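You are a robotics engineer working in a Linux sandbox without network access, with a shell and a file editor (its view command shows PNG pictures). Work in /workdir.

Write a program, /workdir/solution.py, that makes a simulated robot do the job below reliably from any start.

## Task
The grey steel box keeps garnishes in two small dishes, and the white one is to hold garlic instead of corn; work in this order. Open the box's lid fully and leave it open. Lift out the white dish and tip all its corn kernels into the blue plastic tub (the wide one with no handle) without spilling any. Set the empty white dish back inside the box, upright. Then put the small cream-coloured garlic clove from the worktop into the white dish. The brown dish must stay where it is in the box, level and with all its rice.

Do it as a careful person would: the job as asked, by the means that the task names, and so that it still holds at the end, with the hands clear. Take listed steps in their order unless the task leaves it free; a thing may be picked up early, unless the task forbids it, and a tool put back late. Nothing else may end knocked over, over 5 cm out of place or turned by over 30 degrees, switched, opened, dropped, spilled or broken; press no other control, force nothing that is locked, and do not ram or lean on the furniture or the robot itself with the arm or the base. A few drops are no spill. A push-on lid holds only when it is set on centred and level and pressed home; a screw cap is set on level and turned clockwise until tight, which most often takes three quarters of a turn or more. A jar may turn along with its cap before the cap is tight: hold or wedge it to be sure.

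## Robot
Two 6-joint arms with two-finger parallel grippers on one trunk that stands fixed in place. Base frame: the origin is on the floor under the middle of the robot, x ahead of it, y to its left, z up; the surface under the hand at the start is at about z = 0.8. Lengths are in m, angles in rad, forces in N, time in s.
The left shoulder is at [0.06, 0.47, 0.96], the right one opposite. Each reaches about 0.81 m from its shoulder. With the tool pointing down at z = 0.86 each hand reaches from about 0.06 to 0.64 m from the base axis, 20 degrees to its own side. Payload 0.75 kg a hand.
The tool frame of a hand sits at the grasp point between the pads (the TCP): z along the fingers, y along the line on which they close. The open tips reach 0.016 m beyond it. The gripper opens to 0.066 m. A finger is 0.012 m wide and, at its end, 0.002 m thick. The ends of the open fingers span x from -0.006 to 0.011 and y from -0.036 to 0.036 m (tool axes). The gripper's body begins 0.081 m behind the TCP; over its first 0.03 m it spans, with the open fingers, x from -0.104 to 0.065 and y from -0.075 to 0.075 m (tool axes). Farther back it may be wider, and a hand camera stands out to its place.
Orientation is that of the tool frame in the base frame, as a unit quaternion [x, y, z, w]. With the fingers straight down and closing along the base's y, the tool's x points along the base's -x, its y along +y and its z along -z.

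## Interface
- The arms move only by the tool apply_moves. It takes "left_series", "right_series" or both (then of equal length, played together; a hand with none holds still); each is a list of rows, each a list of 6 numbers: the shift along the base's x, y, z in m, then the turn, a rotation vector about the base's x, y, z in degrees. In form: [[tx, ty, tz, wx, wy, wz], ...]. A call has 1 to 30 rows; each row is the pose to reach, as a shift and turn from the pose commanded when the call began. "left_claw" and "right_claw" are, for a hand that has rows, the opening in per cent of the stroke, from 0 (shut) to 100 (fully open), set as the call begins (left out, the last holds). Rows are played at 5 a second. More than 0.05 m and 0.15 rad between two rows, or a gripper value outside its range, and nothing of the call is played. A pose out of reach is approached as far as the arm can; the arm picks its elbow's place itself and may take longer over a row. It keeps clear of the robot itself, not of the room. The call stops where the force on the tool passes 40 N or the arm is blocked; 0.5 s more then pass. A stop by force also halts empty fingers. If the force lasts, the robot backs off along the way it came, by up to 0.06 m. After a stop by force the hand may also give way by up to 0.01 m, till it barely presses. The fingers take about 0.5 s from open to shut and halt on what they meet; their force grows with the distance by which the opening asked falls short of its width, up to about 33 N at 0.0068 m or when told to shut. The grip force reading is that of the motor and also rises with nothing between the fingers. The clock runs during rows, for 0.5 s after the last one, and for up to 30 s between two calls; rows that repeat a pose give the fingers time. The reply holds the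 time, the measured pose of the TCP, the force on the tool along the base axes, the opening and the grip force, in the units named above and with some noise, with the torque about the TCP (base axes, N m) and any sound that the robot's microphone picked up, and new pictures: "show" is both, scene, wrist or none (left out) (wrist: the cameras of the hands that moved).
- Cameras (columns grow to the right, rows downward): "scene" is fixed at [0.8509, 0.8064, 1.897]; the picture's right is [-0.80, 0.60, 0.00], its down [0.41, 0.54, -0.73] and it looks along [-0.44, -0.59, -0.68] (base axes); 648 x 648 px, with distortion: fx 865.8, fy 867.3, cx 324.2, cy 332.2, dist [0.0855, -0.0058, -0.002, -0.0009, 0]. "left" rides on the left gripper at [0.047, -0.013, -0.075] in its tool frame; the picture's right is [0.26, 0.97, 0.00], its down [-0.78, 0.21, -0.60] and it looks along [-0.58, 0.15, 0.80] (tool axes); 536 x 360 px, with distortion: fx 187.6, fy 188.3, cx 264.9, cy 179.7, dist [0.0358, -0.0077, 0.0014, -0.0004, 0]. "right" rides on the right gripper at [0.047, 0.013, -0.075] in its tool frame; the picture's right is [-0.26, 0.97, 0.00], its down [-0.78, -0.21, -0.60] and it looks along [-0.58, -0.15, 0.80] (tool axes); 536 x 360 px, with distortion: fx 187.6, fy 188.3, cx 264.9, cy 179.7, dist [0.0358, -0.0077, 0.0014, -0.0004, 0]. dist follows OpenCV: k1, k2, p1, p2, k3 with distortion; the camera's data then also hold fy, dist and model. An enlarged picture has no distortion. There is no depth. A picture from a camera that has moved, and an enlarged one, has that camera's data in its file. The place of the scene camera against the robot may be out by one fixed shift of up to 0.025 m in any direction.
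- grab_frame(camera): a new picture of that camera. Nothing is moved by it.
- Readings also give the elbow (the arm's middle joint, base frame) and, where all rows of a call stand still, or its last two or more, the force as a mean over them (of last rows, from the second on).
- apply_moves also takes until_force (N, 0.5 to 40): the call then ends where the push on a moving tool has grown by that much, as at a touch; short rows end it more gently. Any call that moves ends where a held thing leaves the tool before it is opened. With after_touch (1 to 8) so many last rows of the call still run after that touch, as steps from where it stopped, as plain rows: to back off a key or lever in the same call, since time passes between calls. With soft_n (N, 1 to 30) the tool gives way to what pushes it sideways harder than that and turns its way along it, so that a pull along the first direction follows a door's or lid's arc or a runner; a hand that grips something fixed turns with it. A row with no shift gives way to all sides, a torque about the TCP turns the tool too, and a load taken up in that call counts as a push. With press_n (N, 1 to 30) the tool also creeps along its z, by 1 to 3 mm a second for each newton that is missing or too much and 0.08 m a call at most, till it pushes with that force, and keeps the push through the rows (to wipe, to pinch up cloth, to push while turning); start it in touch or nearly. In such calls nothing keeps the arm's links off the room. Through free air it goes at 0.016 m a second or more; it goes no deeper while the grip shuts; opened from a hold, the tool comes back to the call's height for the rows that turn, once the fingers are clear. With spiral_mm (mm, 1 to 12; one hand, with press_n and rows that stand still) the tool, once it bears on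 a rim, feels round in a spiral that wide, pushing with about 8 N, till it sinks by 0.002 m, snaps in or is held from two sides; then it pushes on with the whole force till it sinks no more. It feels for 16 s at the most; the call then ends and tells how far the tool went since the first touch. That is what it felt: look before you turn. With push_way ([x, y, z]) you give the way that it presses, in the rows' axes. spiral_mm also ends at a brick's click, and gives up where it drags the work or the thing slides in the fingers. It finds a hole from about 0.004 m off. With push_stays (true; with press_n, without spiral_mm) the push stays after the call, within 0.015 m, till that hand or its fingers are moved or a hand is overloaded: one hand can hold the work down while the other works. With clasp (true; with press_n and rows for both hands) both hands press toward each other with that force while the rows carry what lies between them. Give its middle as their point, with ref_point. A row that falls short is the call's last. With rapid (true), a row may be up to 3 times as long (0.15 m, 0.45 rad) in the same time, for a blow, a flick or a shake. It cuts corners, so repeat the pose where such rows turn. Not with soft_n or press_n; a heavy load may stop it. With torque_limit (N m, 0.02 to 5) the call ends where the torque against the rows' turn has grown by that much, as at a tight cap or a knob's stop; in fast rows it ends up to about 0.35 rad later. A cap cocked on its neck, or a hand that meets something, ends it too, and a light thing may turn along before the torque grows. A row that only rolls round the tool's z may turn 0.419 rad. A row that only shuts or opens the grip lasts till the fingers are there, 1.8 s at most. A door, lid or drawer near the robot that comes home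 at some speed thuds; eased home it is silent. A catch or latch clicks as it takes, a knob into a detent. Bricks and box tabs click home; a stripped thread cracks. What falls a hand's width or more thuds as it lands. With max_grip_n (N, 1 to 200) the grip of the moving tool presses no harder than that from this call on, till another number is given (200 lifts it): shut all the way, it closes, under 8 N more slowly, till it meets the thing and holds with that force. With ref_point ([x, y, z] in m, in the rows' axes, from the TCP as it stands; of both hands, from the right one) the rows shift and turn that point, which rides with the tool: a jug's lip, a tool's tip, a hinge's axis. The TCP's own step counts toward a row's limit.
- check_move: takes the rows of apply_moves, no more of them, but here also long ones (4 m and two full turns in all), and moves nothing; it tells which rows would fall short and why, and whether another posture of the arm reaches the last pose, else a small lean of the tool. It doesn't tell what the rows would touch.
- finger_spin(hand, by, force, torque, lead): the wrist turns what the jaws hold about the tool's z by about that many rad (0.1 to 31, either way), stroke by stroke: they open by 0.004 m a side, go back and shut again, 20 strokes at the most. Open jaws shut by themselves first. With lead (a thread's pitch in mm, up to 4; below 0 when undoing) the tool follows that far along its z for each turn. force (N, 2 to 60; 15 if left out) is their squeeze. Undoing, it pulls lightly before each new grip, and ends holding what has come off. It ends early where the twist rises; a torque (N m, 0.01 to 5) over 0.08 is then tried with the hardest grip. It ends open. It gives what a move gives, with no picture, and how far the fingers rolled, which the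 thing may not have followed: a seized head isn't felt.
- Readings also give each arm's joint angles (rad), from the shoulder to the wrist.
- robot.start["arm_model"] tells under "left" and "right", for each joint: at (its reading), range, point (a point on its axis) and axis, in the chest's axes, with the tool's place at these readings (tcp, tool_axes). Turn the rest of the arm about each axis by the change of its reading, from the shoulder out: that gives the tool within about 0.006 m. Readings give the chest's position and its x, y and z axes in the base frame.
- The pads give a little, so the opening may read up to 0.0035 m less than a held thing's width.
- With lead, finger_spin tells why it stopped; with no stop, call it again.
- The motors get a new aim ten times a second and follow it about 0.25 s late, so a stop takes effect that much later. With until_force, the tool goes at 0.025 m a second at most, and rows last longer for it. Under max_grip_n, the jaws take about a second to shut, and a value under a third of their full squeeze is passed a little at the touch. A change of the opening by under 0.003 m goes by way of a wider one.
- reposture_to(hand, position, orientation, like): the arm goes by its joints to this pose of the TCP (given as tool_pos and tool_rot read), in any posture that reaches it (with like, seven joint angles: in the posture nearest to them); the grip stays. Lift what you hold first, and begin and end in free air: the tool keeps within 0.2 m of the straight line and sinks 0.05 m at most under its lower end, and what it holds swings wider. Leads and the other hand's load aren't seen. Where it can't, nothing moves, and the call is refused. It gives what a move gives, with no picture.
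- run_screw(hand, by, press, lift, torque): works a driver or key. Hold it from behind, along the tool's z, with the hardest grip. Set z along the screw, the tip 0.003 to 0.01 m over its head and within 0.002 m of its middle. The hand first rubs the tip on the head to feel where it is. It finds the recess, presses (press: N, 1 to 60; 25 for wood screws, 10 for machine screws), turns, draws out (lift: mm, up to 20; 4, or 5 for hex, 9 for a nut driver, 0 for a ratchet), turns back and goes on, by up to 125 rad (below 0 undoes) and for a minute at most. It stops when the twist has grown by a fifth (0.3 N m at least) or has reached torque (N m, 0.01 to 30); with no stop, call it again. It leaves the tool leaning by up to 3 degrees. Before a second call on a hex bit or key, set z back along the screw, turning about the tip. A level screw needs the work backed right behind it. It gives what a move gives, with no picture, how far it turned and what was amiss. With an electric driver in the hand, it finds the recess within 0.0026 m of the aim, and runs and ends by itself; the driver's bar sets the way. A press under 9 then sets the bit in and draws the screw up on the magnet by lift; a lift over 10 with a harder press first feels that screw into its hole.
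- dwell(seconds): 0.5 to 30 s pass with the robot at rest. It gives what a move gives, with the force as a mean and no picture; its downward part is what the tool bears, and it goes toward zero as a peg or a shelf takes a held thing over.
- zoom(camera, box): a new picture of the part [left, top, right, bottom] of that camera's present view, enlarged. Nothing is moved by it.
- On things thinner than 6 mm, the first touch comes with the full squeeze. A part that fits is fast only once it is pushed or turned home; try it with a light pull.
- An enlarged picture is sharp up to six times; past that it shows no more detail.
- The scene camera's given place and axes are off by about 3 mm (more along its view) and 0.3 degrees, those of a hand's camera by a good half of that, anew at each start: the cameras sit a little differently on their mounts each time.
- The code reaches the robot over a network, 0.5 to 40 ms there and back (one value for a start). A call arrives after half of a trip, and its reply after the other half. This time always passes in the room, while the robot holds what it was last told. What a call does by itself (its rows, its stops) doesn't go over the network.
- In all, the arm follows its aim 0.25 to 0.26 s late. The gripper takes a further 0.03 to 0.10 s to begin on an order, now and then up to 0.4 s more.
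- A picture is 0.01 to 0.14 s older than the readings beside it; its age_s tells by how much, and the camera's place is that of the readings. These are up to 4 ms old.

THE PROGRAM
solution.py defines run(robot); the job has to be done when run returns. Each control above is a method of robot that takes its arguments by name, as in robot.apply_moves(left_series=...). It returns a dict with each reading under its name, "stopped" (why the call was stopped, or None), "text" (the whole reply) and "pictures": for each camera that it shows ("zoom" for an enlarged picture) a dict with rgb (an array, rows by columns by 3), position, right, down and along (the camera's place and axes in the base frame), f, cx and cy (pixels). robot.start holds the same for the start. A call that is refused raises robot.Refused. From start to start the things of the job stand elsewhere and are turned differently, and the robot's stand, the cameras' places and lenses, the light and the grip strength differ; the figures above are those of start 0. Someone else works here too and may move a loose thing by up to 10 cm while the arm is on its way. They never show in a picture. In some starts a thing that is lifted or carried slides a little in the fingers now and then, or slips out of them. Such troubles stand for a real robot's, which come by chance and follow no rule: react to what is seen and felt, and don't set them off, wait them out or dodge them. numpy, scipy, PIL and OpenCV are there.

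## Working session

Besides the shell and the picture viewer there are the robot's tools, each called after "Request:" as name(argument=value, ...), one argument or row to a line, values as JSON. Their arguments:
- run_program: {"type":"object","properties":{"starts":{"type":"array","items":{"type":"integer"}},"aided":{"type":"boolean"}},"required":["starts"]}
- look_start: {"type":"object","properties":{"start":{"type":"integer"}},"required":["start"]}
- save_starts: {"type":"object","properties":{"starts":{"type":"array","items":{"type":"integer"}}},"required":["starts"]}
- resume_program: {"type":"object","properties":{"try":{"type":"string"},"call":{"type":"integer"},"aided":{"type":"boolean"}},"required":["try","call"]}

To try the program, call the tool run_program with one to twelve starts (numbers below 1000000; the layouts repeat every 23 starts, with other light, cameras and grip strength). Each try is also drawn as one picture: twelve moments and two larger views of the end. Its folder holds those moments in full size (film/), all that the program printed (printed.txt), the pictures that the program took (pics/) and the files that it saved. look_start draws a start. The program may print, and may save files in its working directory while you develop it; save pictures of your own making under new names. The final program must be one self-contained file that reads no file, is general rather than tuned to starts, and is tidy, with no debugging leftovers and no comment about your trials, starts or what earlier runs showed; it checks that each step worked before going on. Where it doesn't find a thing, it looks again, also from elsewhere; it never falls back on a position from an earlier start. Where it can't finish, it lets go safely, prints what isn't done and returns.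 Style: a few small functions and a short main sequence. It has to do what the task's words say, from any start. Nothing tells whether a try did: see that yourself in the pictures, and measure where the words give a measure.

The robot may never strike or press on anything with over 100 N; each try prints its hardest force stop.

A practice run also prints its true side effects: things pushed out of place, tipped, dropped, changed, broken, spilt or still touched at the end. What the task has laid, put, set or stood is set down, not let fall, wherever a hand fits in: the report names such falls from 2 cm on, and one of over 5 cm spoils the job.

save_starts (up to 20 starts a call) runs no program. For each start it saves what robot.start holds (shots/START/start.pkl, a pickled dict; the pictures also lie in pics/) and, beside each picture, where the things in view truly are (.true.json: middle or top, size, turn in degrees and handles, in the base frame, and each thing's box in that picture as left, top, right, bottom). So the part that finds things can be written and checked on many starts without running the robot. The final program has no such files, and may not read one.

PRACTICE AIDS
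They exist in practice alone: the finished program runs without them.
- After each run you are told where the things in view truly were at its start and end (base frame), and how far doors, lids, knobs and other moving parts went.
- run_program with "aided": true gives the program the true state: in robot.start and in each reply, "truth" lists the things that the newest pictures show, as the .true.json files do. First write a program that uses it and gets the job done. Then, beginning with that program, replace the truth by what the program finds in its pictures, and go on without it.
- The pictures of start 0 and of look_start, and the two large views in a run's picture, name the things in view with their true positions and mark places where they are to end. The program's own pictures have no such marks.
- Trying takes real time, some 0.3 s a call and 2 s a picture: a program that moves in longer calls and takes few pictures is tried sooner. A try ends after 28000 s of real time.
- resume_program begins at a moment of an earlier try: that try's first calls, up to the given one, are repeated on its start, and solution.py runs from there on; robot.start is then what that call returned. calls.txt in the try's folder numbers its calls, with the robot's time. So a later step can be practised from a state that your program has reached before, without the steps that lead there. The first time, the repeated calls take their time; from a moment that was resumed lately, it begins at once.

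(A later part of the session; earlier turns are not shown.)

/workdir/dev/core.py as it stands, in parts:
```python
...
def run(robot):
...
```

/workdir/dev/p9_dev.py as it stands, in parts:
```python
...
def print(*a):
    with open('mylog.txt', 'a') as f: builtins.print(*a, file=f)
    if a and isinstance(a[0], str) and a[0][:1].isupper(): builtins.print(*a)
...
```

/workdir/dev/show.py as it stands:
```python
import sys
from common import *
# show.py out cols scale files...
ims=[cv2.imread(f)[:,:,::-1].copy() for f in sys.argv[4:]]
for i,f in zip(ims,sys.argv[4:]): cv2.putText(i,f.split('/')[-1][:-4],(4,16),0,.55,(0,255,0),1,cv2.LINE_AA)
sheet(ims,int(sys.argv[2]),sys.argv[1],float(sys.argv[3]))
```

View /tmp/end0.png

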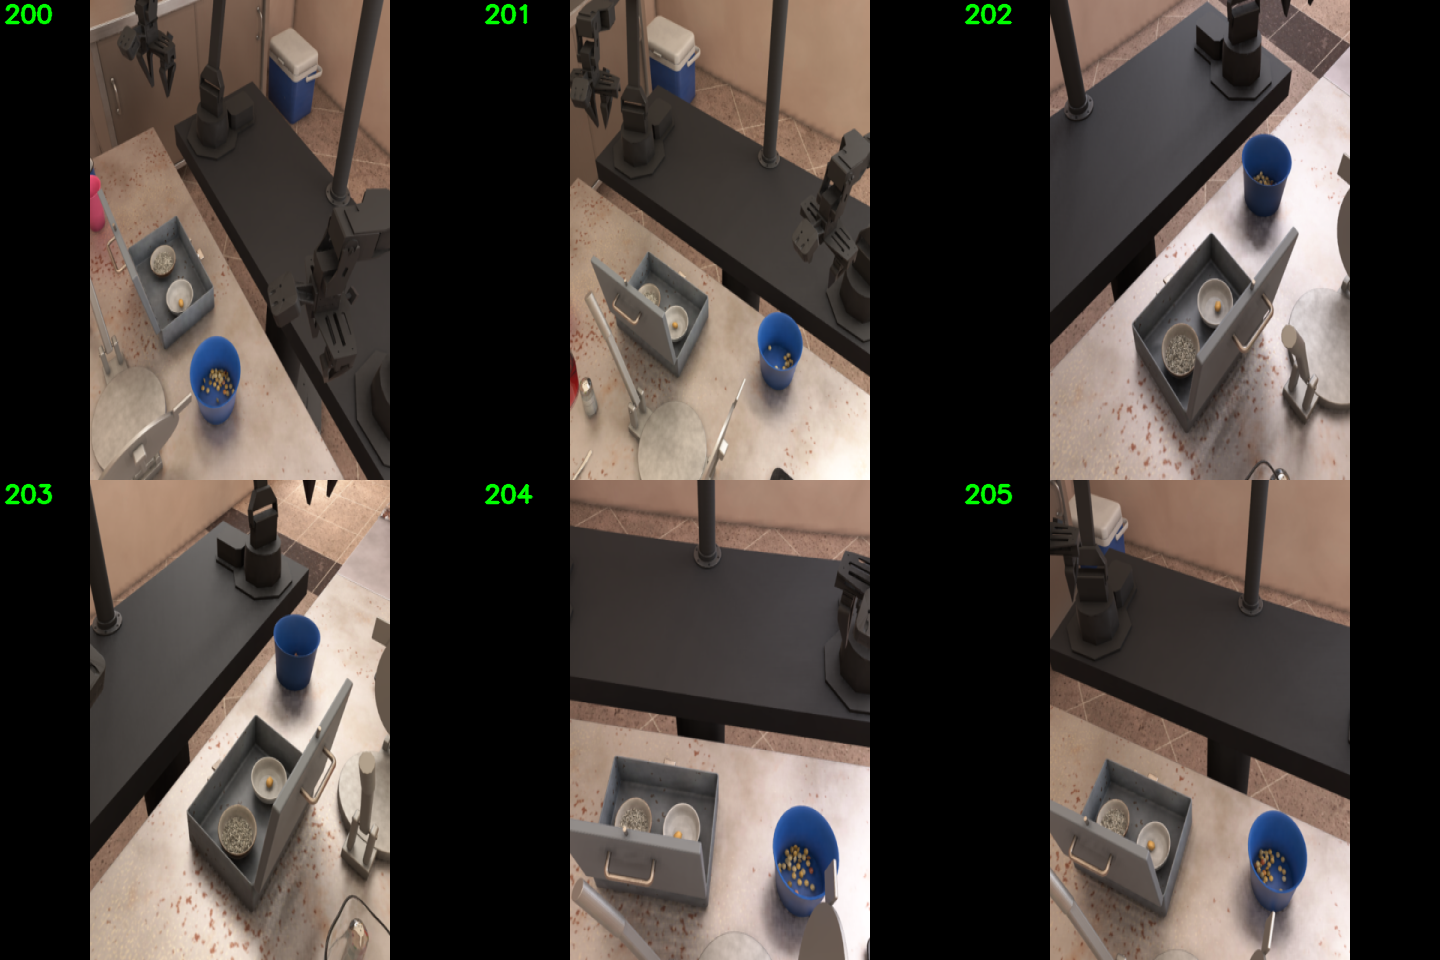

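View /tmp/end1.png

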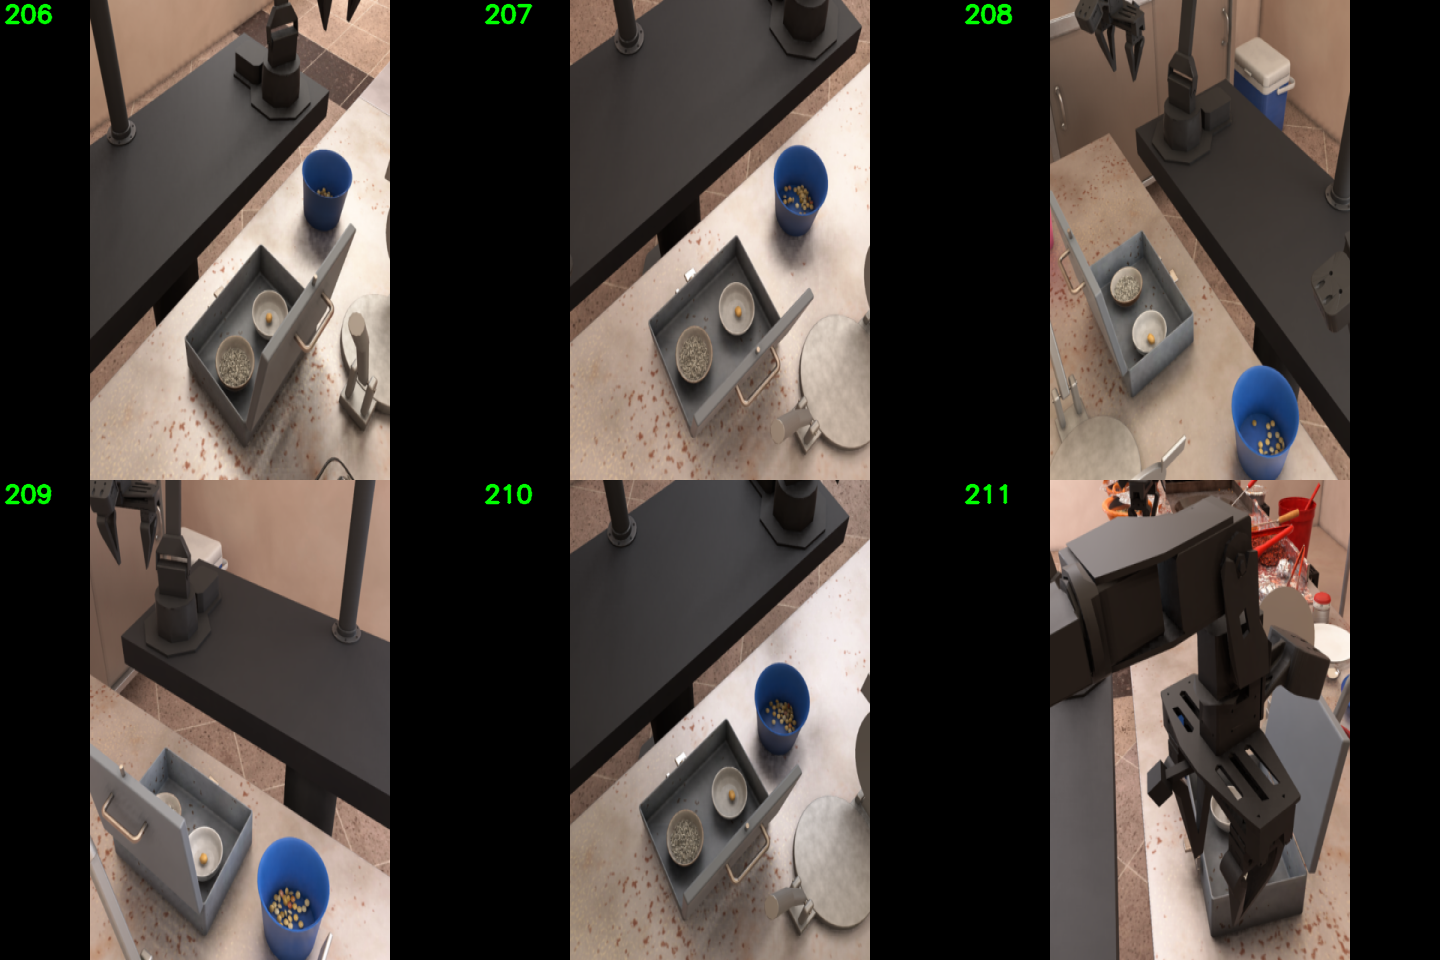

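```bash
cd /workdir/dev; for s in 203 211; do ls ../runs/038_start$s/pics/*.png | xargs -n1 basename | tr '\n' ' '; echo; done
python - <<'E'
import glob,subprocess
fs=[]
for s in (203,211):
    p=sorted(glob.glob(f'../runs/038_start{s}/pics/*.png'))
    l=[x for x in p if 'left' in x]
    fs+=l[-7:-4]+[p[-1]]
print(fs)
subprocess.run(['python','show.py','/tmp/a.png','4','0.7']+fs)
E
```

```text
000_left.png 000_right.png 000_scene.png 005_left.png 008_left.png 012_right.png 014_right.png 039_left.png 042_left.png 044_left.png 047_left.png 048_left.png 050_left.png 059_left.png 066_left.png 077_left.png 107_left.png 108_left.png 110_left.png 111_left.png 114_left.png 115_left.png 117_left.png 120_left.png 125_right.png 128_right.png 136_right.png 143_right.png 151_right.png 156_right.png 165_right.png 180_right.png 181_right.png 
000_left.png 000_right.png 000_scene.png 005_left.png 008_left.png 012_right.png 014_right.png 040_left.png 043_left.png 045_left.png 048_left.png 049_left.png 052_left.png 062_left.png 067_left.png 082_left.png 108_left.png 109_left.png 112_left.png 113_left.png 115_left.png 116_left.png 118_left.png 121_left.png 126_right.png 128_right.png 138_right.png 143_right.png 152_right.png 157_right.png 165_right.png 181_right.png 182_right.png 
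['../runs/038_start203/pics/108_left.png', '../runs/038_start203/pics/110_left.png', '../runs/038_start203/pics/111_left.png', '../runs/038_start203/pics/181_right.png', '../runs/038_start211/pics/109_left.png', '../runs/038_start211/pics/112_left.png', '../runs/038_start211/pics/113_left.png', '../runs/038_start211/pics/182_right.png']
```

View /tmp/a.png

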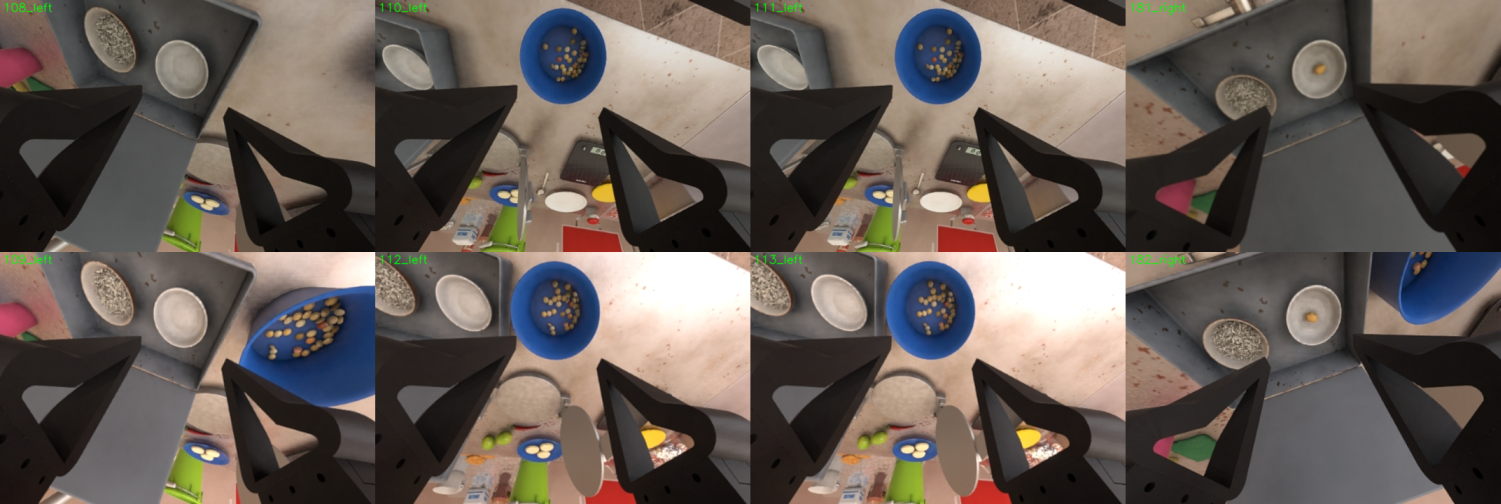

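Request:
run_program(
  starts=[212,213,214,215,216,217,218,219,220,221,222,223],
)

```text
start 212: the program ran to its end; ended at 242 s after 169 calls; force stops 0; side effects: none; picture: runs/039_start212/film.png
truly, at the start (base frame, m): cash box lid middle [0.429, -0.12, 0.873], turned to -0.0 degrees (shut 0.0, open 100.0); plastic tub middle [0.36, 0.222, 0.845], turned -63.0 degrees; garlic clove middle [0.371, 0.034, 0.807], turned 38.0 degrees; cash box hook middle [0.331, -0.131, 0.834], turned to 80.0 degrees (shut 0.0, open 80.0); cash box middle [0.43, -0.12, 0.832], turned -90.0 degrees; press lever middle [0.65, -0.1, 0.997], turned to 115.0 degrees (shut -14.0, open 115.0); press plate middle [0.647, 0.215, 0.933], turned to 105.0 degrees (shut 0.0, open 105.0)
truly, at the end (base frame, m): cash box lid middle [0.551, -0.121, 0.953], turned to 100.0 degrees (shut 0.0, open 100.0); dip dish middle [0.438, -0.067, 0.819], turned -94.0 degrees; plastic tub middle [0.36, 0.222, 0.845], turned -63.0 degrees; cash box top [0.438, -0.118, 0.804], turned -92.0 degrees; garlic clove middle [0.439, -0.07, 0.819], turned 67.0 degrees; dip dish middle [0.436, -0.178, 0.819], turned -92.0 degrees; cash box hook middle [0.338, -0.126, 0.834], turned to 80.0 degrees (shut 0.0, open 80.0); kitchen scale tare button middle [0.544, 0.365, 0.819], slid to -0.0 (shut 0.0, open 0.002); plastic cup middle [0.57, -0.45, 0.854], turned -90.0 degrees; cash box middle [0.438, -0.118, 0.832], turned -92.0 degrees; press plate middle [0.647, 0.215, 0.933], turned to 105.0 degrees (shut 0.0, open 105.0); enamel mug middle [0.57, -0.59, 0.84], turned -70.0 degrees; kitchen scale middle [0.63, 0.42, 0.809], turned -90.0 degrees
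truly, parts that move: cash box lid turns from 0 (shut) to 100 (open) degrees: -0 at the start, -0 to 100 on the way, 100 at the end; cash box hook turns from 0 (shut) to 80 (open) degrees: 80 at the start, 80 to 80 on the way, 80 at the end; press lever turns from -14 (shut) to 115 (open) degrees: 115 at the start, 115 to 115 on the way, 115 at the end; press plate turns from 0 (shut) to 105 (open) degrees: 105 at the start, 105 to 105 on the way, 105 at the end; kitchen scale tare button slides from 0 (shut) to 2 (open) mm: -0 at the start, -0 to -0 on the way, -0 at the end
Trouble: the garlic was not found
Trouble: the garlic was not found

start 213: the program ran to its end; ended at 292 s after 223 calls; force stops 0; side effects: none; picture: runs/039_start213/film.png
truly, at the start (base frame, m): cash box lid middle [0.429, -0.12, 0.873], turned to -0.0 degrees (shut 0.0, open 100.0); plastic tub middle [0.437, 0.136, 0.845], turned -13.0 degrees; garlic clove middle [0.297, 0.082, 0.807], turned -27.0 degrees; cash box hook middle [0.331, -0.131, 0.834], turned to 80.0 degrees (shut 0.0, open 80.0); cash box middle [0.43, -0.12, 0.832], turned -90.0 degrees; press lever middle [0.65, -0.1, 0.997], turned to 115.0 degrees (shut -14.0, open 115.0); press plate middle [0.647, 0.215, 0.933], turned to 105.0 degrees (shut 0.0, open 105.0)
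truly, at the end (base frame, m): cash box lid middle [0.543, -0.119, 0.953], turned to 100.0 degrees (shut 0.0, open 100.0); dip dish middle [0.433, -0.057, 0.819], turned -83.0 degrees; plastic tub middle [0.437, 0.136, 0.845], turned -13.0 degrees; cash box top [0.43, -0.12, 0.804], turned -90.0 degrees; garlic clove middle [0.436, -0.056, 0.818], turned 56.0 degrees; dip dish middle [0.43, -0.18, 0.819], turned -90.0 degrees; cash box hook middle [0.331, -0.131, 0.834], turned to 80.0 degrees (shut 0.0, open 80.0); plastic cup middle [0.57, -0.45, 0.854], turned -90.0 degrees; cash box middle [0.43, -0.12, 0.832], turned -90.0 degrees; press plate middle [0.647, 0.215, 0.933], turned to 105.0 degrees (shut 0.0, open 105.0); enamel mug middle [0.57, -0.59, 0.84], turned -70.0 degrees; kitchen scale middle [0.63, 0.42, 0.809], turned -90.0 degrees
truly, parts that move: cash box lid turns from 0 (shut) to 100 (open) degrees: -0 at the start, -0 to 100 on the way, 100 at the end; cash box hook turns from 0 (shut) to 80 (open) degrees: 80 at the start, 80 to 80 on the way, 80 at the end; press lever turns from -14 (shut) to 115 (open) degrees: 115 at the start, 115 to 115 on the way, 115 at the end; press plate turns from 0 (shut) to 105 (open) degrees: 105 at the start, 105 to 105 on the way, 105 at the end; kitchen scale tare button slides from 0 (shut) to 2 (open) mm: -0 at the start, -0 to -0 on the way, -0 at the end
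Trouble: the garlic was missed

start 214: the program ran to its end; ended at 258 s after 206 calls; force stops 0; side effects: none; picture: runs/039_start214/film.png
truly, at the start (base frame, m): cash box lid middle [0.429, -0.07, 0.873], turned to -0.0 degrees (shut 0.0, open 100.0); plastic tub middle [0.308, 0.249, 0.845], turned -85.0 degrees; garlic clove middle [0.278, 0.128, 0.807], turned -91.0 degrees; cash box hook middle [0.331, -0.081, 0.834], turned to 80.0 degrees (shut 0.0, open 80.0); cash box middle [0.43, -0.07, 0.832], turned -90.0 degrees; press lever middle [0.65, -0.05, 0.997], turned to 115.0 degrees (shut -14.0, open 115.0)
truly, at the end (base frame, m): cash box lid middle [0.554, -0.067, 0.953], turned to 100.0 degrees (shut 0.0, open 100.0); plastic tub middle [0.308, 0.249, 0.845], turned -85.0 degrees; garlic clove middle [0.438, -0.006, 0.818], turned -96.0 degrees; dip dish middle [0.441, -0.131, 0.819], turned -89.0 degrees; plastic cup middle [0.57, -0.4, 0.854], turned -90.0 degrees; cash box hook middle [0.342, -0.083, 0.834], turned to 80.0 degrees (shut 0.0, open 80.0); press plate middle [0.647, 0.265, 0.933], turned to 105.0 degrees (shut 0.0, open 105.0); enamel mug middle [0.57, -0.54, 0.84], turned -70.0 degrees; cash box middle [0.441, -0.07, 0.832], turned -89.0 degrees; kitchen scale middle [0.63, 0.47, 0.809], turned -90.0 degrees
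truly, parts that move: cash box lid turns from 0 (shut) to 100 (open) degrees: -0 at the start, -0 to 100 on the way, 100 at the end; cash box hook turns from 0 (shut) to 80 (open) degrees: 80 at the start, 80 to 80 on the way, 80 at the end; press lever turns from -14 (shut) to 115 (open) degrees: 115 at the start, 115 to 115 on the way, 115 at the end; press plate turns from 0 (shut) to 105 (open) degrees: 105 at the start, 105 to 105 on the way, 105 at the end; kitchen scale tare button slides from 0 (shut) to 2 (open) mm: -0 at the start, -0 to -0 on the way, -0 at the end

start 215: the program ran to its end; ended at 245 s after 185 calls; force stops 0; side effects: none; picture: runs/039_start215/film.png
truly, at the start (base frame, m): cash box lid middle [0.429, -0.12, 0.873], turned to -0.0 degrees (shut 0.0, open 100.0); plastic tub middle [0.358, 0.152, 0.845], turned -93.0 degrees; garlic clove middle [0.252, 0.089, 0.807], turned 47.0 degrees; cash box hook middle [0.331, -0.131, 0.834], turned to 80.0 degrees (shut 0.0, open 80.0); cash box middle [0.43, -0.12, 0.832], turned -90.0 degrees; press lever middle [0.65, -0.1, 0.997], turned to 115.0 degrees (shut -14.0, open 115.0); press plate middle [0.647, 0.215, 0.933], turned to 105.0 degrees (shut 0.0, open 105.0)
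truly, at the end (base frame, m): cash box lid middle [0.543, -0.122, 0.953], turned to 100.0 degrees (shut 0.0, open 100.0); dip dish middle [0.424, -0.071, 0.819], turned -81.0 degrees; plastic tub middle [0.359, 0.156, 0.845], turned -92.0 degrees; garlic clove middle [0.424, -0.064, 0.818], turned 22.0 degrees; dip dish middle [0.43, -0.182, 0.819], turned -90.0 degrees; cash box hook middle [0.331, -0.133, 0.834], turned to 80.0 degrees (shut 0.0, open 80.0); plastic cup middle [0.57, -0.45, 0.854], turned -90.0 degrees; cash box middle [0.43, -0.122, 0.832], turned -90.0 degrees; press plate middle [0.647, 0.215, 0.933], turned to 105.0 degrees (shut 0.0, open 105.0); enamel mug middle [0.57, -0.59, 0.84], turned -70.0 degrees; kitchen scale middle [0.63, 0.42, 0.809], turned -90.0 degrees
truly, parts that move: cash box lid turns from 0 (shut) to 100 (open) degrees: -0 at the start, -0 to 100 on the way, 100 at the end; cash box hook turns from 0 (shut) to 80 (open) degrees: 80 at the start, 80 to 80 on the way, 80 at the end; press lever turns from -14 (shut) to 115 (open) degrees: 115 at the start, 115 to 115 on the way, 115 at the end; press plate turns from 0 (shut) to 105 (open) degrees: 105 at the start, 105 to 105 on the way, 105 at the end; kitchen scale tare button slides from 0 (shut) to 2 (open) mm: -0 at the start, -0 to -0 on the way, -0 at the end

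start 216: the program ran to its end; ended at 338 s after 237 calls; force stops 0; side effects: none; picture: runs/039_start216/film.png
truly, at the start (base frame, m): cash box lid middle [0.429, -0.07, 0.873], turned to -0.0 degrees (shut 0.0, open 100.0); plastic tub middle [0.367, 0.228, 0.845], turned 58.0 degrees; garlic clove middle [0.283, 0.078, 0.807], turned 143.0 degrees; cash box hook middle [0.331, -0.081, 0.834], turned to 80.0 degrees (shut 0.0, open 80.0); cash box middle [0.43, -0.07, 0.832], turned -90.0 degrees; press plate middle [0.647, 0.265, 0.933], turned to 105.0 degrees (shut 0.0, open 105.0); press lever middle [0.65, -0.05, 0.997], turned to 115.0 degrees (shut -14.0, open 115.0)
truly, at the end (base frame, m): cash box lid middle [0.543, -0.075, 0.953], turned to 100.0 degrees (shut 0.0, open 100.0); dip dish middle [0.425, -0.016, 0.819], turned -80.0 degrees; plastic tub middle [0.367, 0.228, 0.845], turned 58.0 degrees; garlic clove middle [0.431, -0.009, 0.818], turned -88.0 degrees; plastic cup middle [0.57, -0.4, 0.854], turned -90.0 degrees; press plate middle [0.647, 0.265, 0.933], turned to 105.0 degrees (shut 0.0, open 105.0); cash box hook middle [0.331, -0.088, 0.834], turned to 80.0 degrees (shut 0.0, open 80.0); enamel mug middle [0.57, -0.54, 0.84], turned -70.0 degrees; cash box middle [0.43, -0.076, 0.832], turned -89.0 degrees; kitchen scale middle [0.63, 0.47, 0.809], turned -90.0 degrees
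truly, parts that move: cash box lid turns from 0 (shut) to 100 (open) degrees: -0 at the start, -0 to 100 on the way, 100 at the end; cash box hook turns from 0 (shut) to 80 (open) degrees: 80 at the start, 80 to 80 on the way, 80 at the end; press plate turns from 0 (shut) to 105 (open) degrees: 105 at the start, 105 to 105 on the way, 105 at the end; press lever turns from -14 (shut) to 115 (open) degrees: 115 at the start, 115 to 115 on the way, 115 at the end; kitchen scale tare button slides from 0 (shut) to 2 (open) mm: -0 at the start, -0 to -0 on the way, -0 at the end
Trouble: what the right hand held slipped out
Trouble: what the right hand held slipped out

start 217: the program ran to its end; ended at 255 s after 187 calls; force stops 0; side effects: none; picture: runs/039_start217/film.png
truly, at the start (base frame, m): cash box lid middle [0.429, -0.17, 0.873], turned to -0.0 degrees (shut 0.0, open 100.0); plastic tub middle [0.451, 0.193, 0.845], turned -93.0 degrees; garlic clove middle [0.253, 0.08, 0.807], turned -1.0 degrees; cash box hook middle [0.331, -0.181, 0.834], turned to 80.0 degrees (shut 0.0, open 80.0); cash box middle [0.43, -0.17, 0.832], turned -90.0 degrees; press lever middle [0.65, -0.15, 0.997], turned to 115.0 degrees (shut -14.0, open 115.0); press plate middle [0.647, 0.165, 0.933], turned to 105.0 degrees (shut 0.0, open 105.0)
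truly, at the end (base frame, m): cash box lid middle [0.544, -0.172, 0.953], turned to 100.0 degrees (shut 0.0, open 100.0); dip dish middle [0.43, -0.116, 0.819], turned -96.0 degrees; plastic tub middle [0.451, 0.193, 0.845], turned -93.0 degrees; cash box top [0.431, -0.172, 0.804], turned -90.0 degrees; garlic clove middle [0.431, -0.113, 0.818], turned 25.0 degrees; dip dish middle [0.431, -0.232, 0.819], turned -90.0 degrees; cash box hook middle [0.332, -0.183, 0.834], turned to 80.0 degrees (shut 0.0, open 80.0); cash box middle [0.431, -0.172, 0.832], turned -90.0 degrees; plastic cup middle [0.57, -0.5, 0.854], turned -90.0 degrees; press lever middle [0.65, -0.15, 0.997], turned to 115.0 degrees (shut -14.0, open 115.0); kitchen scale middle [0.63, 0.37, 0.809], turned -90.0 degrees; press plate middle [0.647, 0.165, 0.933], turned to 105.0 degrees (shut 0.0, open 105.0); enamel mug middle [0.57, -0.64, 0.84], turned -70.0 degrees
truly, parts that move: cash box lid turns from 0 (shut) to 100 (open) degrees: -0 at the start, -0 to 100 on the way, 100 at the end; cash box hook turns from 0 (shut) to 80 (open) degrees: 80 at the start, 80 to 80 on the way, 80 at the end; press lever turns from -14 (shut) to 115 (open) degrees: 115 at the start, 115 to 115 on the way, 115 at the end; press plate turns from 0 (shut) to 105 (open) degrees: 105 at the start, 105 to 105 on the way, 105 at the end; kitchen scale tare button slides from 0 (shut) to 2 (open) mm: -0 at the start, -0 to -0 on the way, -0 at the end

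start 218: the program ran to its end; ended at 208 s after 153 calls; force stops 0; side effects: none; picture: runs/039_start218/film.png
truly, at the start (base frame, m): cash box lid middle [0.429, -0.07, 0.873], turned to -0.0 degrees (shut 0.0, open 100.0); plastic tub middle [0.398, 0.319, 0.845], turned 39.0 degrees; garlic clove middle [0.32, 0.084, 0.807], turned -147.0 degrees; cash box hook middle [0.331, -0.081, 0.834], turned to 80.0 degrees (shut 0.0, open 80.0); cash box middle [0.43, -0.07, 0.832], turned -90.0 degrees; press lever middle [0.65, -0.05, 0.997], turned to 115.0 degrees (shut -14.0, open 115.0)
truly, at the end (base frame, m): cash box lid middle [0.541, -0.073, 0.953], turned to 100.0 degrees (shut 0.0, open 100.0); dip dish middle [0.425, -0.015, 0.819], turned -78.0 degrees; plastic tub middle [0.398, 0.319, 0.845], turned 39.0 degrees; cash box top [0.428, -0.074, 0.804], turned -89.0 degrees; garlic clove middle [0.423, -0.022, 0.819], turned -170.0 degrees; dip dish middle [0.428, -0.134, 0.819], turned -89.0 degrees; plastic cup middle [0.57, -0.4, 0.854], turned -90.0 degrees; kitchen scale tare button middle [0.544, 0.415, 0.819], slid to -0.0 (shut 0.0, open 0.002); press plate middle [0.647, 0.265, 0.933], turned to 105.0 degrees (shut 0.0, open 105.0); cash box hook middle [0.329, -0.086, 0.834], turned to 80.0 degrees (shut 0.0, open 80.0); cash box middle [0.428, -0.074, 0.832], turned -89.0 degrees; kitchen scale middle [0.63, 0.47, 0.809], turned -90.0 degrees
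truly, parts that move: cash box lid turns from 0 (shut) to 100 (open) degrees: -0 at the start, -0 to 100 on the way, 100 at the end; cash box hook turns from 0 (shut) to 80 (open) degrees: 80 at the start, 80 to 80 on the way, 80 at the end; press lever turns from -14 (shut) to 115 (open) degrees: 115 at the start, 115 to 115 on the way, 115 at the end; kitchen scale tare button slides from 0 (shut) to 2 (open) mm: -0 at the start, -0 to -0 on the way, -0 at the end; press plate turns from 0 (shut) to 105 (open) degrees: 105 at the start, 105 to 105 on the way, 105 at the end

start 219: the program ran to its end; ended at 367 s after 244 calls; force stops 2, the hardest at 40 N; side effects: spilled 3 ml or g; spilled 3 ml, and the words allow no drop; dish was dropped, not set down; something was spilt; picture: runs/039_start219/film.png
truly, at the start (base frame, m): cash box lid middle [0.429, -0.17, 0.873], turned to -0.0 degrees (shut 0.0, open 100.0); plastic tub middle [0.374, 0.176, 0.845], turned -26.0 degrees; garlic clove middle [0.32, 0.0, 0.807], turned 30.0 degrees; cash box hook middle [0.331, -0.181, 0.834], turned to 80.0 degrees (shut 0.0, open 80.0); cash box middle [0.43, -0.17, 0.832], turned -90.0 degrees; press lever middle [0.65, -0.15, 0.997], turned to 115.0 degrees (shut -14.0, open 115.0); press plate middle [0.647, 0.165, 0.933], turned to 105.0 degrees (shut 0.0, open 105.0)
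truly, at the end (base frame, m): cash box lid middle [0.547, -0.171, 0.953], turned to 100.0 degrees (shut 0.0, open 100.0); dip dish middle [0.404, 0.031, 0.815], turned -128.0 degrees; plastic tub middle [0.374, 0.176, 0.845], turned -26.0 degrees; garlic clove middle [0.32, 0.0, 0.807], turned 30.0 degrees; dip dish middle [0.434, -0.23, 0.819], turned -90.0 degrees; cash box hook middle [0.335, -0.18, 0.834], turned to 80.0 degrees (shut 0.0, open 80.0); kitchen scale tare button middle [0.544, 0.315, 0.819], slid to -0.0 (shut 0.0, open 0.002); cash box middle [0.434, -0.17, 0.832], turned -90.0 degrees; press lever middle [0.65, -0.15, 0.997], turned to 115.0 degrees (shut -14.0, open 115.0); press plate middle [0.647, 0.165, 0.933], turned to 105.0 degrees (shut 0.0, open 105.0); kitchen scale middle [0.63, 0.37, 0.809], turned -90.0 degrees; enamel mug middle [0.57, -0.64, 0.84], turned -70.0 degrees
truly, parts that move: cash box lid turns from 0 (shut) to 100 (open) degrees: -0 at the start, -0 to 100 on the way, 100 at the end; cash box hook turns from 0 (shut) to 80 (open) degrees: 80 at the start, 80 to 80 on the way, 80 at the end; press lever turns from -14 (shut) to 115 (open) degrees: 115 at the start, 115 to 115 on the way, 115 at the end; press plate turns from 0 (shut) to 105 (open) degrees: 105 at the start, 105 to 105 on the way, 105 at the end; kitchen scale tare button slides from 0 (shut) to 2 (open) mm: -0 at the start, -0 to -0 on the way, -0 at the end
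Trouble: what the left hand held slipped out
Trouble: the white dish is no longer where it was
Trouble: the white dish is no longer where it was
Trouble: the white dish was not found standing upright
Trouble: the white dish is no longer where it was
Trouble: the white dish was not found standing upright
Trouble: the white dish is no longer where it was
Trouble: the white dish was not found standing upright
Not done: empty the white dish into the tub; put the garlic into the white dish

start 220: the program ran to its end; ended at 259 s after 193 calls; force stops 0; side effects: none; picture: runs/039_start220/film.png
truly, at the start (base frame, m): cash box lid middle [0.429, -0.07, 0.873], turned to -0.0 degrees (shut 0.0, open 100.0); plastic tub middle [0.437, 0.161, 0.845], turned 32.0 degrees; garlic clove middle [0.262, 0.003, 0.807], turned 32.0 degrees; cash box hook middle [0.331, -0.081, 0.834], turned to 80.0 degrees (shut 0.0, open 80.0); cash box middle [0.43, -0.07, 0.832], turned -90.0 degrees; press lever middle [0.65, -0.05, 0.997], turned to 115.0 degrees (shut -14.0, open 115.0); plastic cup middle [0.57, -0.4, 0.854], turned -90.0 degrees
truly, at the end (base frame, m): cash box lid middle [0.539, -0.07, 0.953], turned to 100.0 degrees (shut 0.0, open 100.0); dip dish middle [0.425, -0.02, 0.819], turned 160.0 degrees; plastic tub middle [0.437, 0.161, 0.845], turned 32.0 degrees; cash box top [0.426, -0.072, 0.804], turned -89.0 degrees; garlic clove middle [0.426, -0.02, 0.818], turned 79.0 degrees; dip dish middle [0.428, -0.132, 0.819], turned -89.0 degrees; plastic cup middle [0.57, -0.4, 0.854], turned -90.0 degrees; kitchen scale tare button middle [0.544, 0.415, 0.819], slid to -0.0 (shut 0.0, open 0.002); cash box hook middle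 [0.327, -0.083, 0.834], turned to 80.0 degrees (shut 0.0, open 80.0); enamel mug middle [0.57, -0.54, 0.84], turned -70.0 degrees; press plate middle [0.647, 0.265, 0.933], turned to 105.0 degrees (shut 0.0, open 105.0); cash box middle [0.426, -0.072, 0.832], turned -89.0 degrees
truly, parts that move: cash box lid turns from 0 (shut) to 100 (open) degrees: -0 at the start, -0 to 100 on the way, 100 at the end; cash box hook turns from 0 (shut) to 80 (open) degrees: 80 at the start, 80 to 80 on the way, 80 at the end; press lever turns from -14 (shut) to 115 (open) degrees: 115 at the start, 115 to 115 on the way, 115 at the end; press plate turns from 0 (shut) to 105 (open) degrees: 105 at the start, 105 to 105 on the way, 105 at the end; kitchen scale tare button slides from 0 (shut) to 2 (open) mm: -0 at the start, -0 to -0 on the way, -0 at the end
Trouble: what the left hand held slipped out

start 221: the program ran to its end; ended at 216 s after 153 calls; force stops 0; side effects: none; picture: runs/039_start221/film.png
truly, at the start (base frame, m): cash box lid middle [0.479, -0.12, 0.873], turned to -0.0 degrees (shut 0.0, open 100.0); plastic tub middle [0.414, 0.251, 0.845], turned 60.0 degrees; garlic clove middle [0.34, 0.011, 0.807], turned 62.0 degrees; cash box hook middle [0.381, -0.131, 0.834], turned to 80.0 degrees (shut 0.0, open 80.0); cash box middle [0.48, -0.12, 0.832], turned -90.0 degrees; press lever middle [0.7, -0.1, 0.997], turned to 115.0 degrees (shut -14.0, open 115.0)
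truly, at the end (base frame, m): cash box lid middle [0.596, -0.122, 0.953], turned to 100.0 degrees (shut 0.0, open 100.0); dip dish middle [0.486, -0.058, 0.819], turned -80.0 degrees; plastic tub middle [0.414, 0.251, 0.845], turned 60.0 degrees; garlic clove middle [0.489, -0.063, 0.819], turned 107.0 degrees; dip dish middle [0.483, -0.182, 0.819], turned -90.0 degrees; cash box hook middle [0.384, -0.132, 0.834], turned to 80.0 degrees (shut 0.0, open 80.0); plastic cup middle [0.62, -0.45, 0.854], turned -90.0 degrees; kitchen scale tare button middle [0.594, 0.365, 0.819], slid to -0.0 (shut 0.0, open 0.002); cash box middle [0.483, -0.122, 0.832], turned -90.0 degrees
truly, parts that move: cash box lid turns from 0 (shut) to 100 (open) degrees: -0 at the start, -0 to 100 on the way, 100 at the end; cash box hook turns from 0 (shut) to 80 (open) degrees: 80 at the start, 80 to 80 on the way, 80 at the end; press lever turns from -14 (shut) to 115 (open) degrees: 115 at the start, 115 to 115 on the way, 115 at the end; kitchen scale tare button slides from 0 (shut) to 2 (open) mm: -0 at the start, -0 to -0 on the way, -0 at the end; press plate turns from 0 (shut) to 105 (open) degrees: 105 at the start, 105 to 105 on the way, 105 at the end

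start 222: the program ran to its end; ended at 440 s after 332 calls; force stops 0; side effects: none; picture: runs/039_start222/film.png
truly, at the start (base frame, m): cash box lid middle [0.429, -0.17, 0.873], turned to -0.0 degrees (shut 0.0, open 100.0); plastic tub middle [0.32, 0.188, 0.845], turned -143.0 degrees; garlic clove middle [0.325, -0.006, 0.807], turned 134.0 degrees; cash box hook middle [0.331, -0.181, 0.834], turned to 80.0 degrees (shut 0.0, open 80.0); cash box middle [0.43, -0.17, 0.832], turned -90.0 degrees; press lever middle [0.65, -0.15, 0.997], turned to 115.0 degrees (shut -14.0, open 115.0); press plate middle [0.647, 0.165, 0.933], turned to 105.0 degrees (shut 0.0, open 105.0)
truly, at the end (base frame, m): cash box lid middle [0.543, -0.172, 0.953], turned to 100.0 degrees (shut 0.0, open 100.0); dip dish middle [0.43, -0.125, 0.819], turned 145.0 degrees; plastic tub middle [0.32, 0.188, 0.845], turned -143.0 degrees; garlic clove middle [0.428, -0.13, 0.819], turned 162.0 degrees; dip dish middle [0.43, -0.233, 0.819], turned -90.0 degrees; cash box hook middle [0.33, -0.184, 0.834], turned to 80.0 degrees (shut 0.0, open 80.0); cash box middle [0.429, -0.173, 0.832], turned -90.0 degrees; plastic cup middle [0.57, -0.5, 0.854], turned -90.0 degrees; press lever middle [0.65, -0.15, 0.997], turned to 115.0 degrees (shut -14.0, open 115.0); press plate middle [0.647, 0.165, 0.933], turned to 105.0 degrees (shut 0.0, open 105.0); kitchen scale middle [0.63, 0.37, 0.809], turned -90.0 degrees; enamel mug middle [0.57, -0.64, 0.84], turned -70.0 degrees
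truly, parts that move: cash box lid turns from 0 (shut) to 100 (open) degrees: -0 at the start, -0 to 100 on the way, 100 at the end; cash box hook turns from 0 (shut) to 80 (open) degrees: 80 at the start, 80 to 80 on the way, 80 at the end; press lever turns from -14 (shut) to 115 (open) degrees: 115 at the start, 115 to 115 on the way, 115 at the end; press plate turns from 0 (shut) to 105 (open) degrees: 105 at the start, 105 to 105 on the way, 105 at the end; kitchen scale tare button slides from 0 (shut) to 2 (open) mm: -0 at the start, -0 to -0 on the way, -0 at the end
Trouble: what the left hand held slipped out
Trouble: the white dish is not back in the box and empty
Trouble: what the left hand held slipped out
Trouble: the white dish is not back in the box and empty

start 223: the program ran to its end; ended at 326 s after 243 calls; force stops 0; side effects: none; picture: runs/039_start223/film.png
truly, at the start (base frame, m): cash box lid middle [0.429, -0.12, 0.873], turned to -0.0 degrees (shut 0.0, open 100.0); plastic tub middle [0.434, 0.171, 0.845], turned -60.0 degrees; garlic clove middle [0.303, -0.099, 0.807], turned -74.0 degrees; cash box hook middle [0.331, -0.131, 0.834], turned to 80.0 degrees (shut 0.0, open 80.0); cash box middle [0.43, -0.12, 0.832], turned -90.0 degrees; press lever middle [0.65, -0.1, 0.997], turned to 115.0 degrees (shut -14.0, open 115.0); press plate middle [0.647, 0.215, 0.933], turned to 105.0 degrees (shut 0.0, open 105.0)
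truly, at the end (base frame, m): cash box lid middle [0.542, -0.121, 0.953], turned to 100.0 degrees (shut 0.0, open 100.0); dip dish middle [0.418, -0.055, 0.819], turned -82.0 degrees; plastic tub middle [0.434, 0.171, 0.845], turned -60.0 degrees; cash box top [0.429, -0.122, 0.804], turned -90.0 degrees; garlic clove middle [0.417, -0.059, 0.819], turned 29.0 degrees; dip dish middle [0.429, -0.182, 0.819], turned -90.0 degrees; cash box hook middle [0.329, -0.133, 0.834], turned to 80.0 degrees (shut 0.0, open 80.0); plastic cup middle [0.57, -0.45, 0.854], turned -90.0 degrees; cash box middle [0.429, -0.122, 0.832], turned -90.0 degrees; press plate middle [0.647, 0.215, 0.933], turned to 105.0 degrees (shut 0.0, open 105.0); enamel mug middle [0.57, -0.59, 0.84], turned -70.0 degrees; kitchen scale middle [0.63, 0.42, 0.809], turned -90.0 degrees
truly, parts that move: cash box lid turns from 0 (shut) to 100 (open) degrees: -0 at the start, -0 to 100 on the way, 100 at the end; cash box hook turns from 0 (shut) to 80 (open) degrees: 80 at the start, 80 to 80 on the way, 80 at the end; press lever turns from -14 (shut) to 115 (open) degrees: 115 at the start, 115 to 115 on the way, 115 at the end; press plate turns from 0 (shut) to 105 (open) degrees: 105 at the start, 105 to 105 on the way, 105 at the end; kitchen scale tare button slides from 0 (shut) to 2 (open) mm: -0 at the start, -0 to -0 on the way, -0 at the end
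Trouble: the garlic is not in the white dish
```

View /workdir/runs/039_start219/film.png

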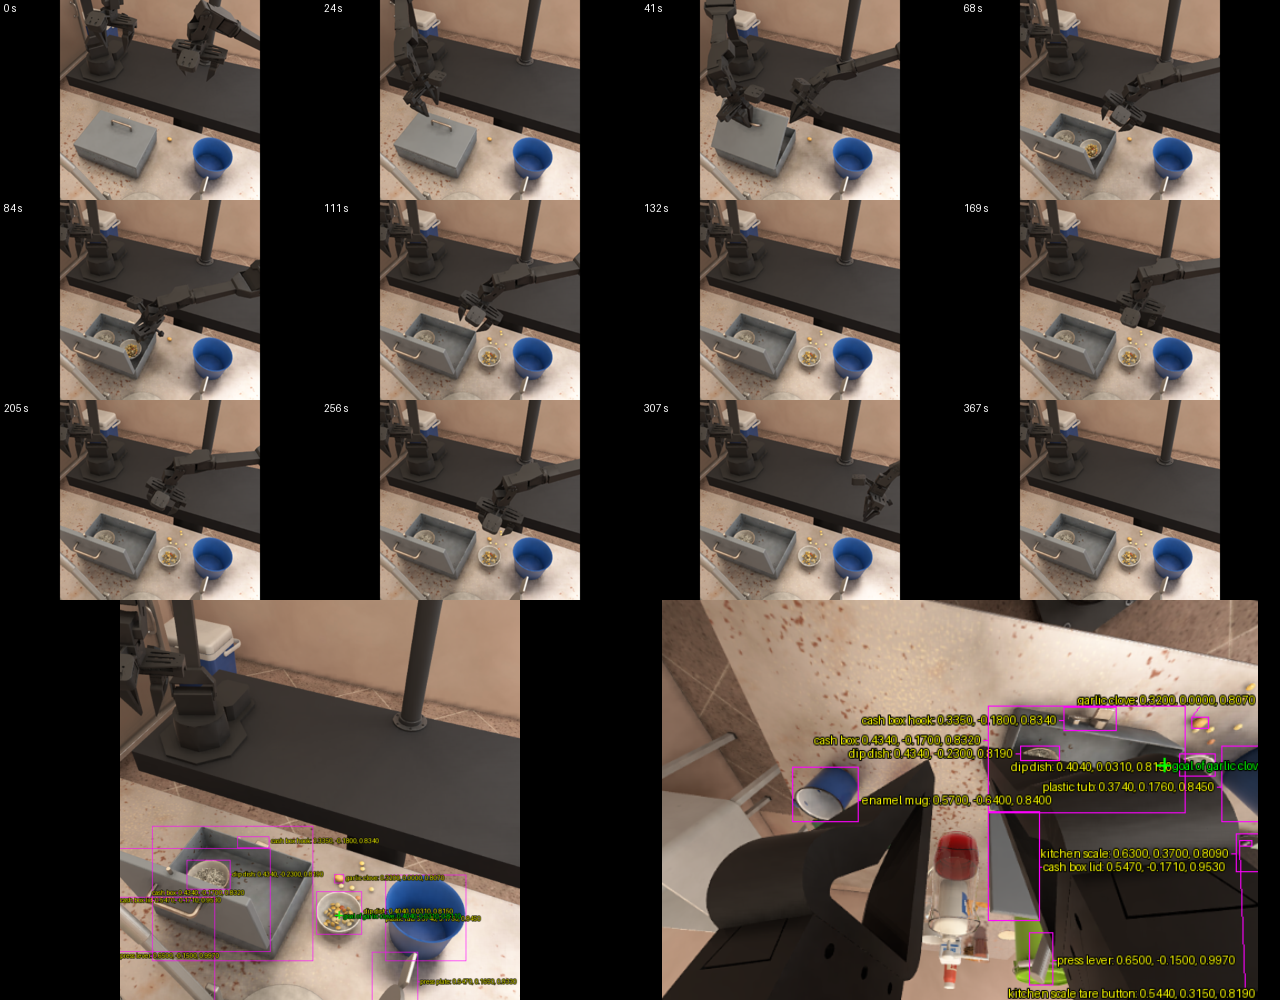

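```bash
cd /workdir; cat runs/039_start219/calls.txt | sed -n 50,130p | tr '\n' ';'; echo; ls runs/039_start219/pics/*.png | xargs -n1 basename | tr '\n' ' '; echo
```

```text
50 80.6 s apply_moves;51 81.3 s apply_moves;52 82.1 s apply_moves;53 82.1 s grab_frame;54 83.6 s apply_moves;55 84.3 s apply_moves;56 85.0 s apply_moves;57 85.8 s apply_moves;58 86.5 s apply_moves;59 87.2 s apply_moves;60 88.9 s apply_moves;61 91.8 s apply_moves;62 92.9 s apply_moves;63 94.0 s apply_moves;64 97.1 s apply_moves;65 101.8 s apply_moves;66 102.9 s apply_moves;67 105.2 s apply_moves;68 107.2 s apply_moves;69 107.2 s grab_frame;70 111.3 s apply_moves;71 111.3 s grab_frame;72 115.0 s apply_moves;73 115.0 s grab_frame;74 117.0 s apply_moves;75 117.0 s grab_frame;76 118.7 s grab_frame;77 125.2 s apply_moves;78 125.9 s apply_moves;79 125.9 s grab_frame;80 130.7 s apply_moves;81 131.8 s apply_moves;82 134.2 s apply_moves;83 135.9 s apply_moves;84 135.9 s grab_frame;85 140.0 s apply_moves;86 140.0 s grab_frame;87 142.7 s apply_moves;88 142.7 s grab_frame;89 144.6 s apply_moves;90 144.7 s grab_frame;91 146.1 s grab_frame;92 151.8 s apply_moves;93 151.8 s grab_frame;94 155.4 s apply_moves;95 156.5 s apply_moves;96 158.8 s apply_moves;97 160.6 s apply_moves;98 160.6 s grab_frame;99 164.7 s apply_moves;100 164.7 s grab_frame;101 167.4 s apply_moves;102 167.4 s grab_frame;103 169.4 s apply_moves;104 169.4 s grab_frame;105 172.4 s apply_moves;106 172.4 s grab_frame;107 173.8 s apply_moves;108 173.8 s grab_frame;109 175.6 s apply_moves;110 175.6 s grab_frame;111 178.1 s apply_moves;112 178.1 s grab_frame;113 180.6 s apply_moves;114 180.6 s grab_frame;115 184.0 s apply_moves;116 184.0 s grab_frame;117 185.4 s apply_moves;118 185.4 s grab_frame;119 187.4 s apply_moves;120 187.4 s grab_frame;121 189.6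 s apply_moves;122 189.6 s grab_frame;123 192.1 s apply_moves;124 192.1 s grab_frame;125 193.3 s apply_moves;126 193.3 s grab_frame;127 195.6 s apply_moves;128 195.6 s grab_frame;129 198.8 s apply_moves;130 198.8 s grab_frame;
000_left.png 000_right.png 000_scene.png 005_left.png 008_left.png 012_right.png 015_right.png 040_left.png 043_left.png 045_left.png 048_left.png 049_left.png 052_left.png 059_left.png 066_left.png 086_left.png 089_left.png 091_left.png 093_left.png 094_left.png 099_left.png 105_left.png 108_left.png 110_left.png 112_left.png 113_left.png 116_left.png 122_left.png 124_left.png 126_left.png 129_left.png 131_left.png 133_left.png 135_left.png 137_left.png 140_left.png 142_left.png 144_left.png 146_left.png 148_left.png 151_left.png 153_left.png 155_left.png 157_left.png 159_left.png 162_left.png 166_left.png 169_left.png 171_left.png 173_left.png 174_left.png 177_left.png 182_left.png 185_left.png 187_left.png 189_left.png 191_left.png 193_left.png 195_left.png 198_left.png 200_left.png 202_left.png 204_left.png 206_left.png 208_left.png 211_left.png 213_left.png 215_left.png 217_left.png 219_left.png 221_left.png 226_left.png 228_left.png 230_left.png 232_left.png 233_left.png 236_left.png 241_left.png 243_left.png 246_left.png 248_left.png 250_left.png 252_left.png 254_left.png 256_left.png 258_left.png 260_left.png 263_left.png 265_left.png 267_left.png 269_left.png 271_left.png 273_left.png 275_left.png 277_left.png 280_left.png 
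```

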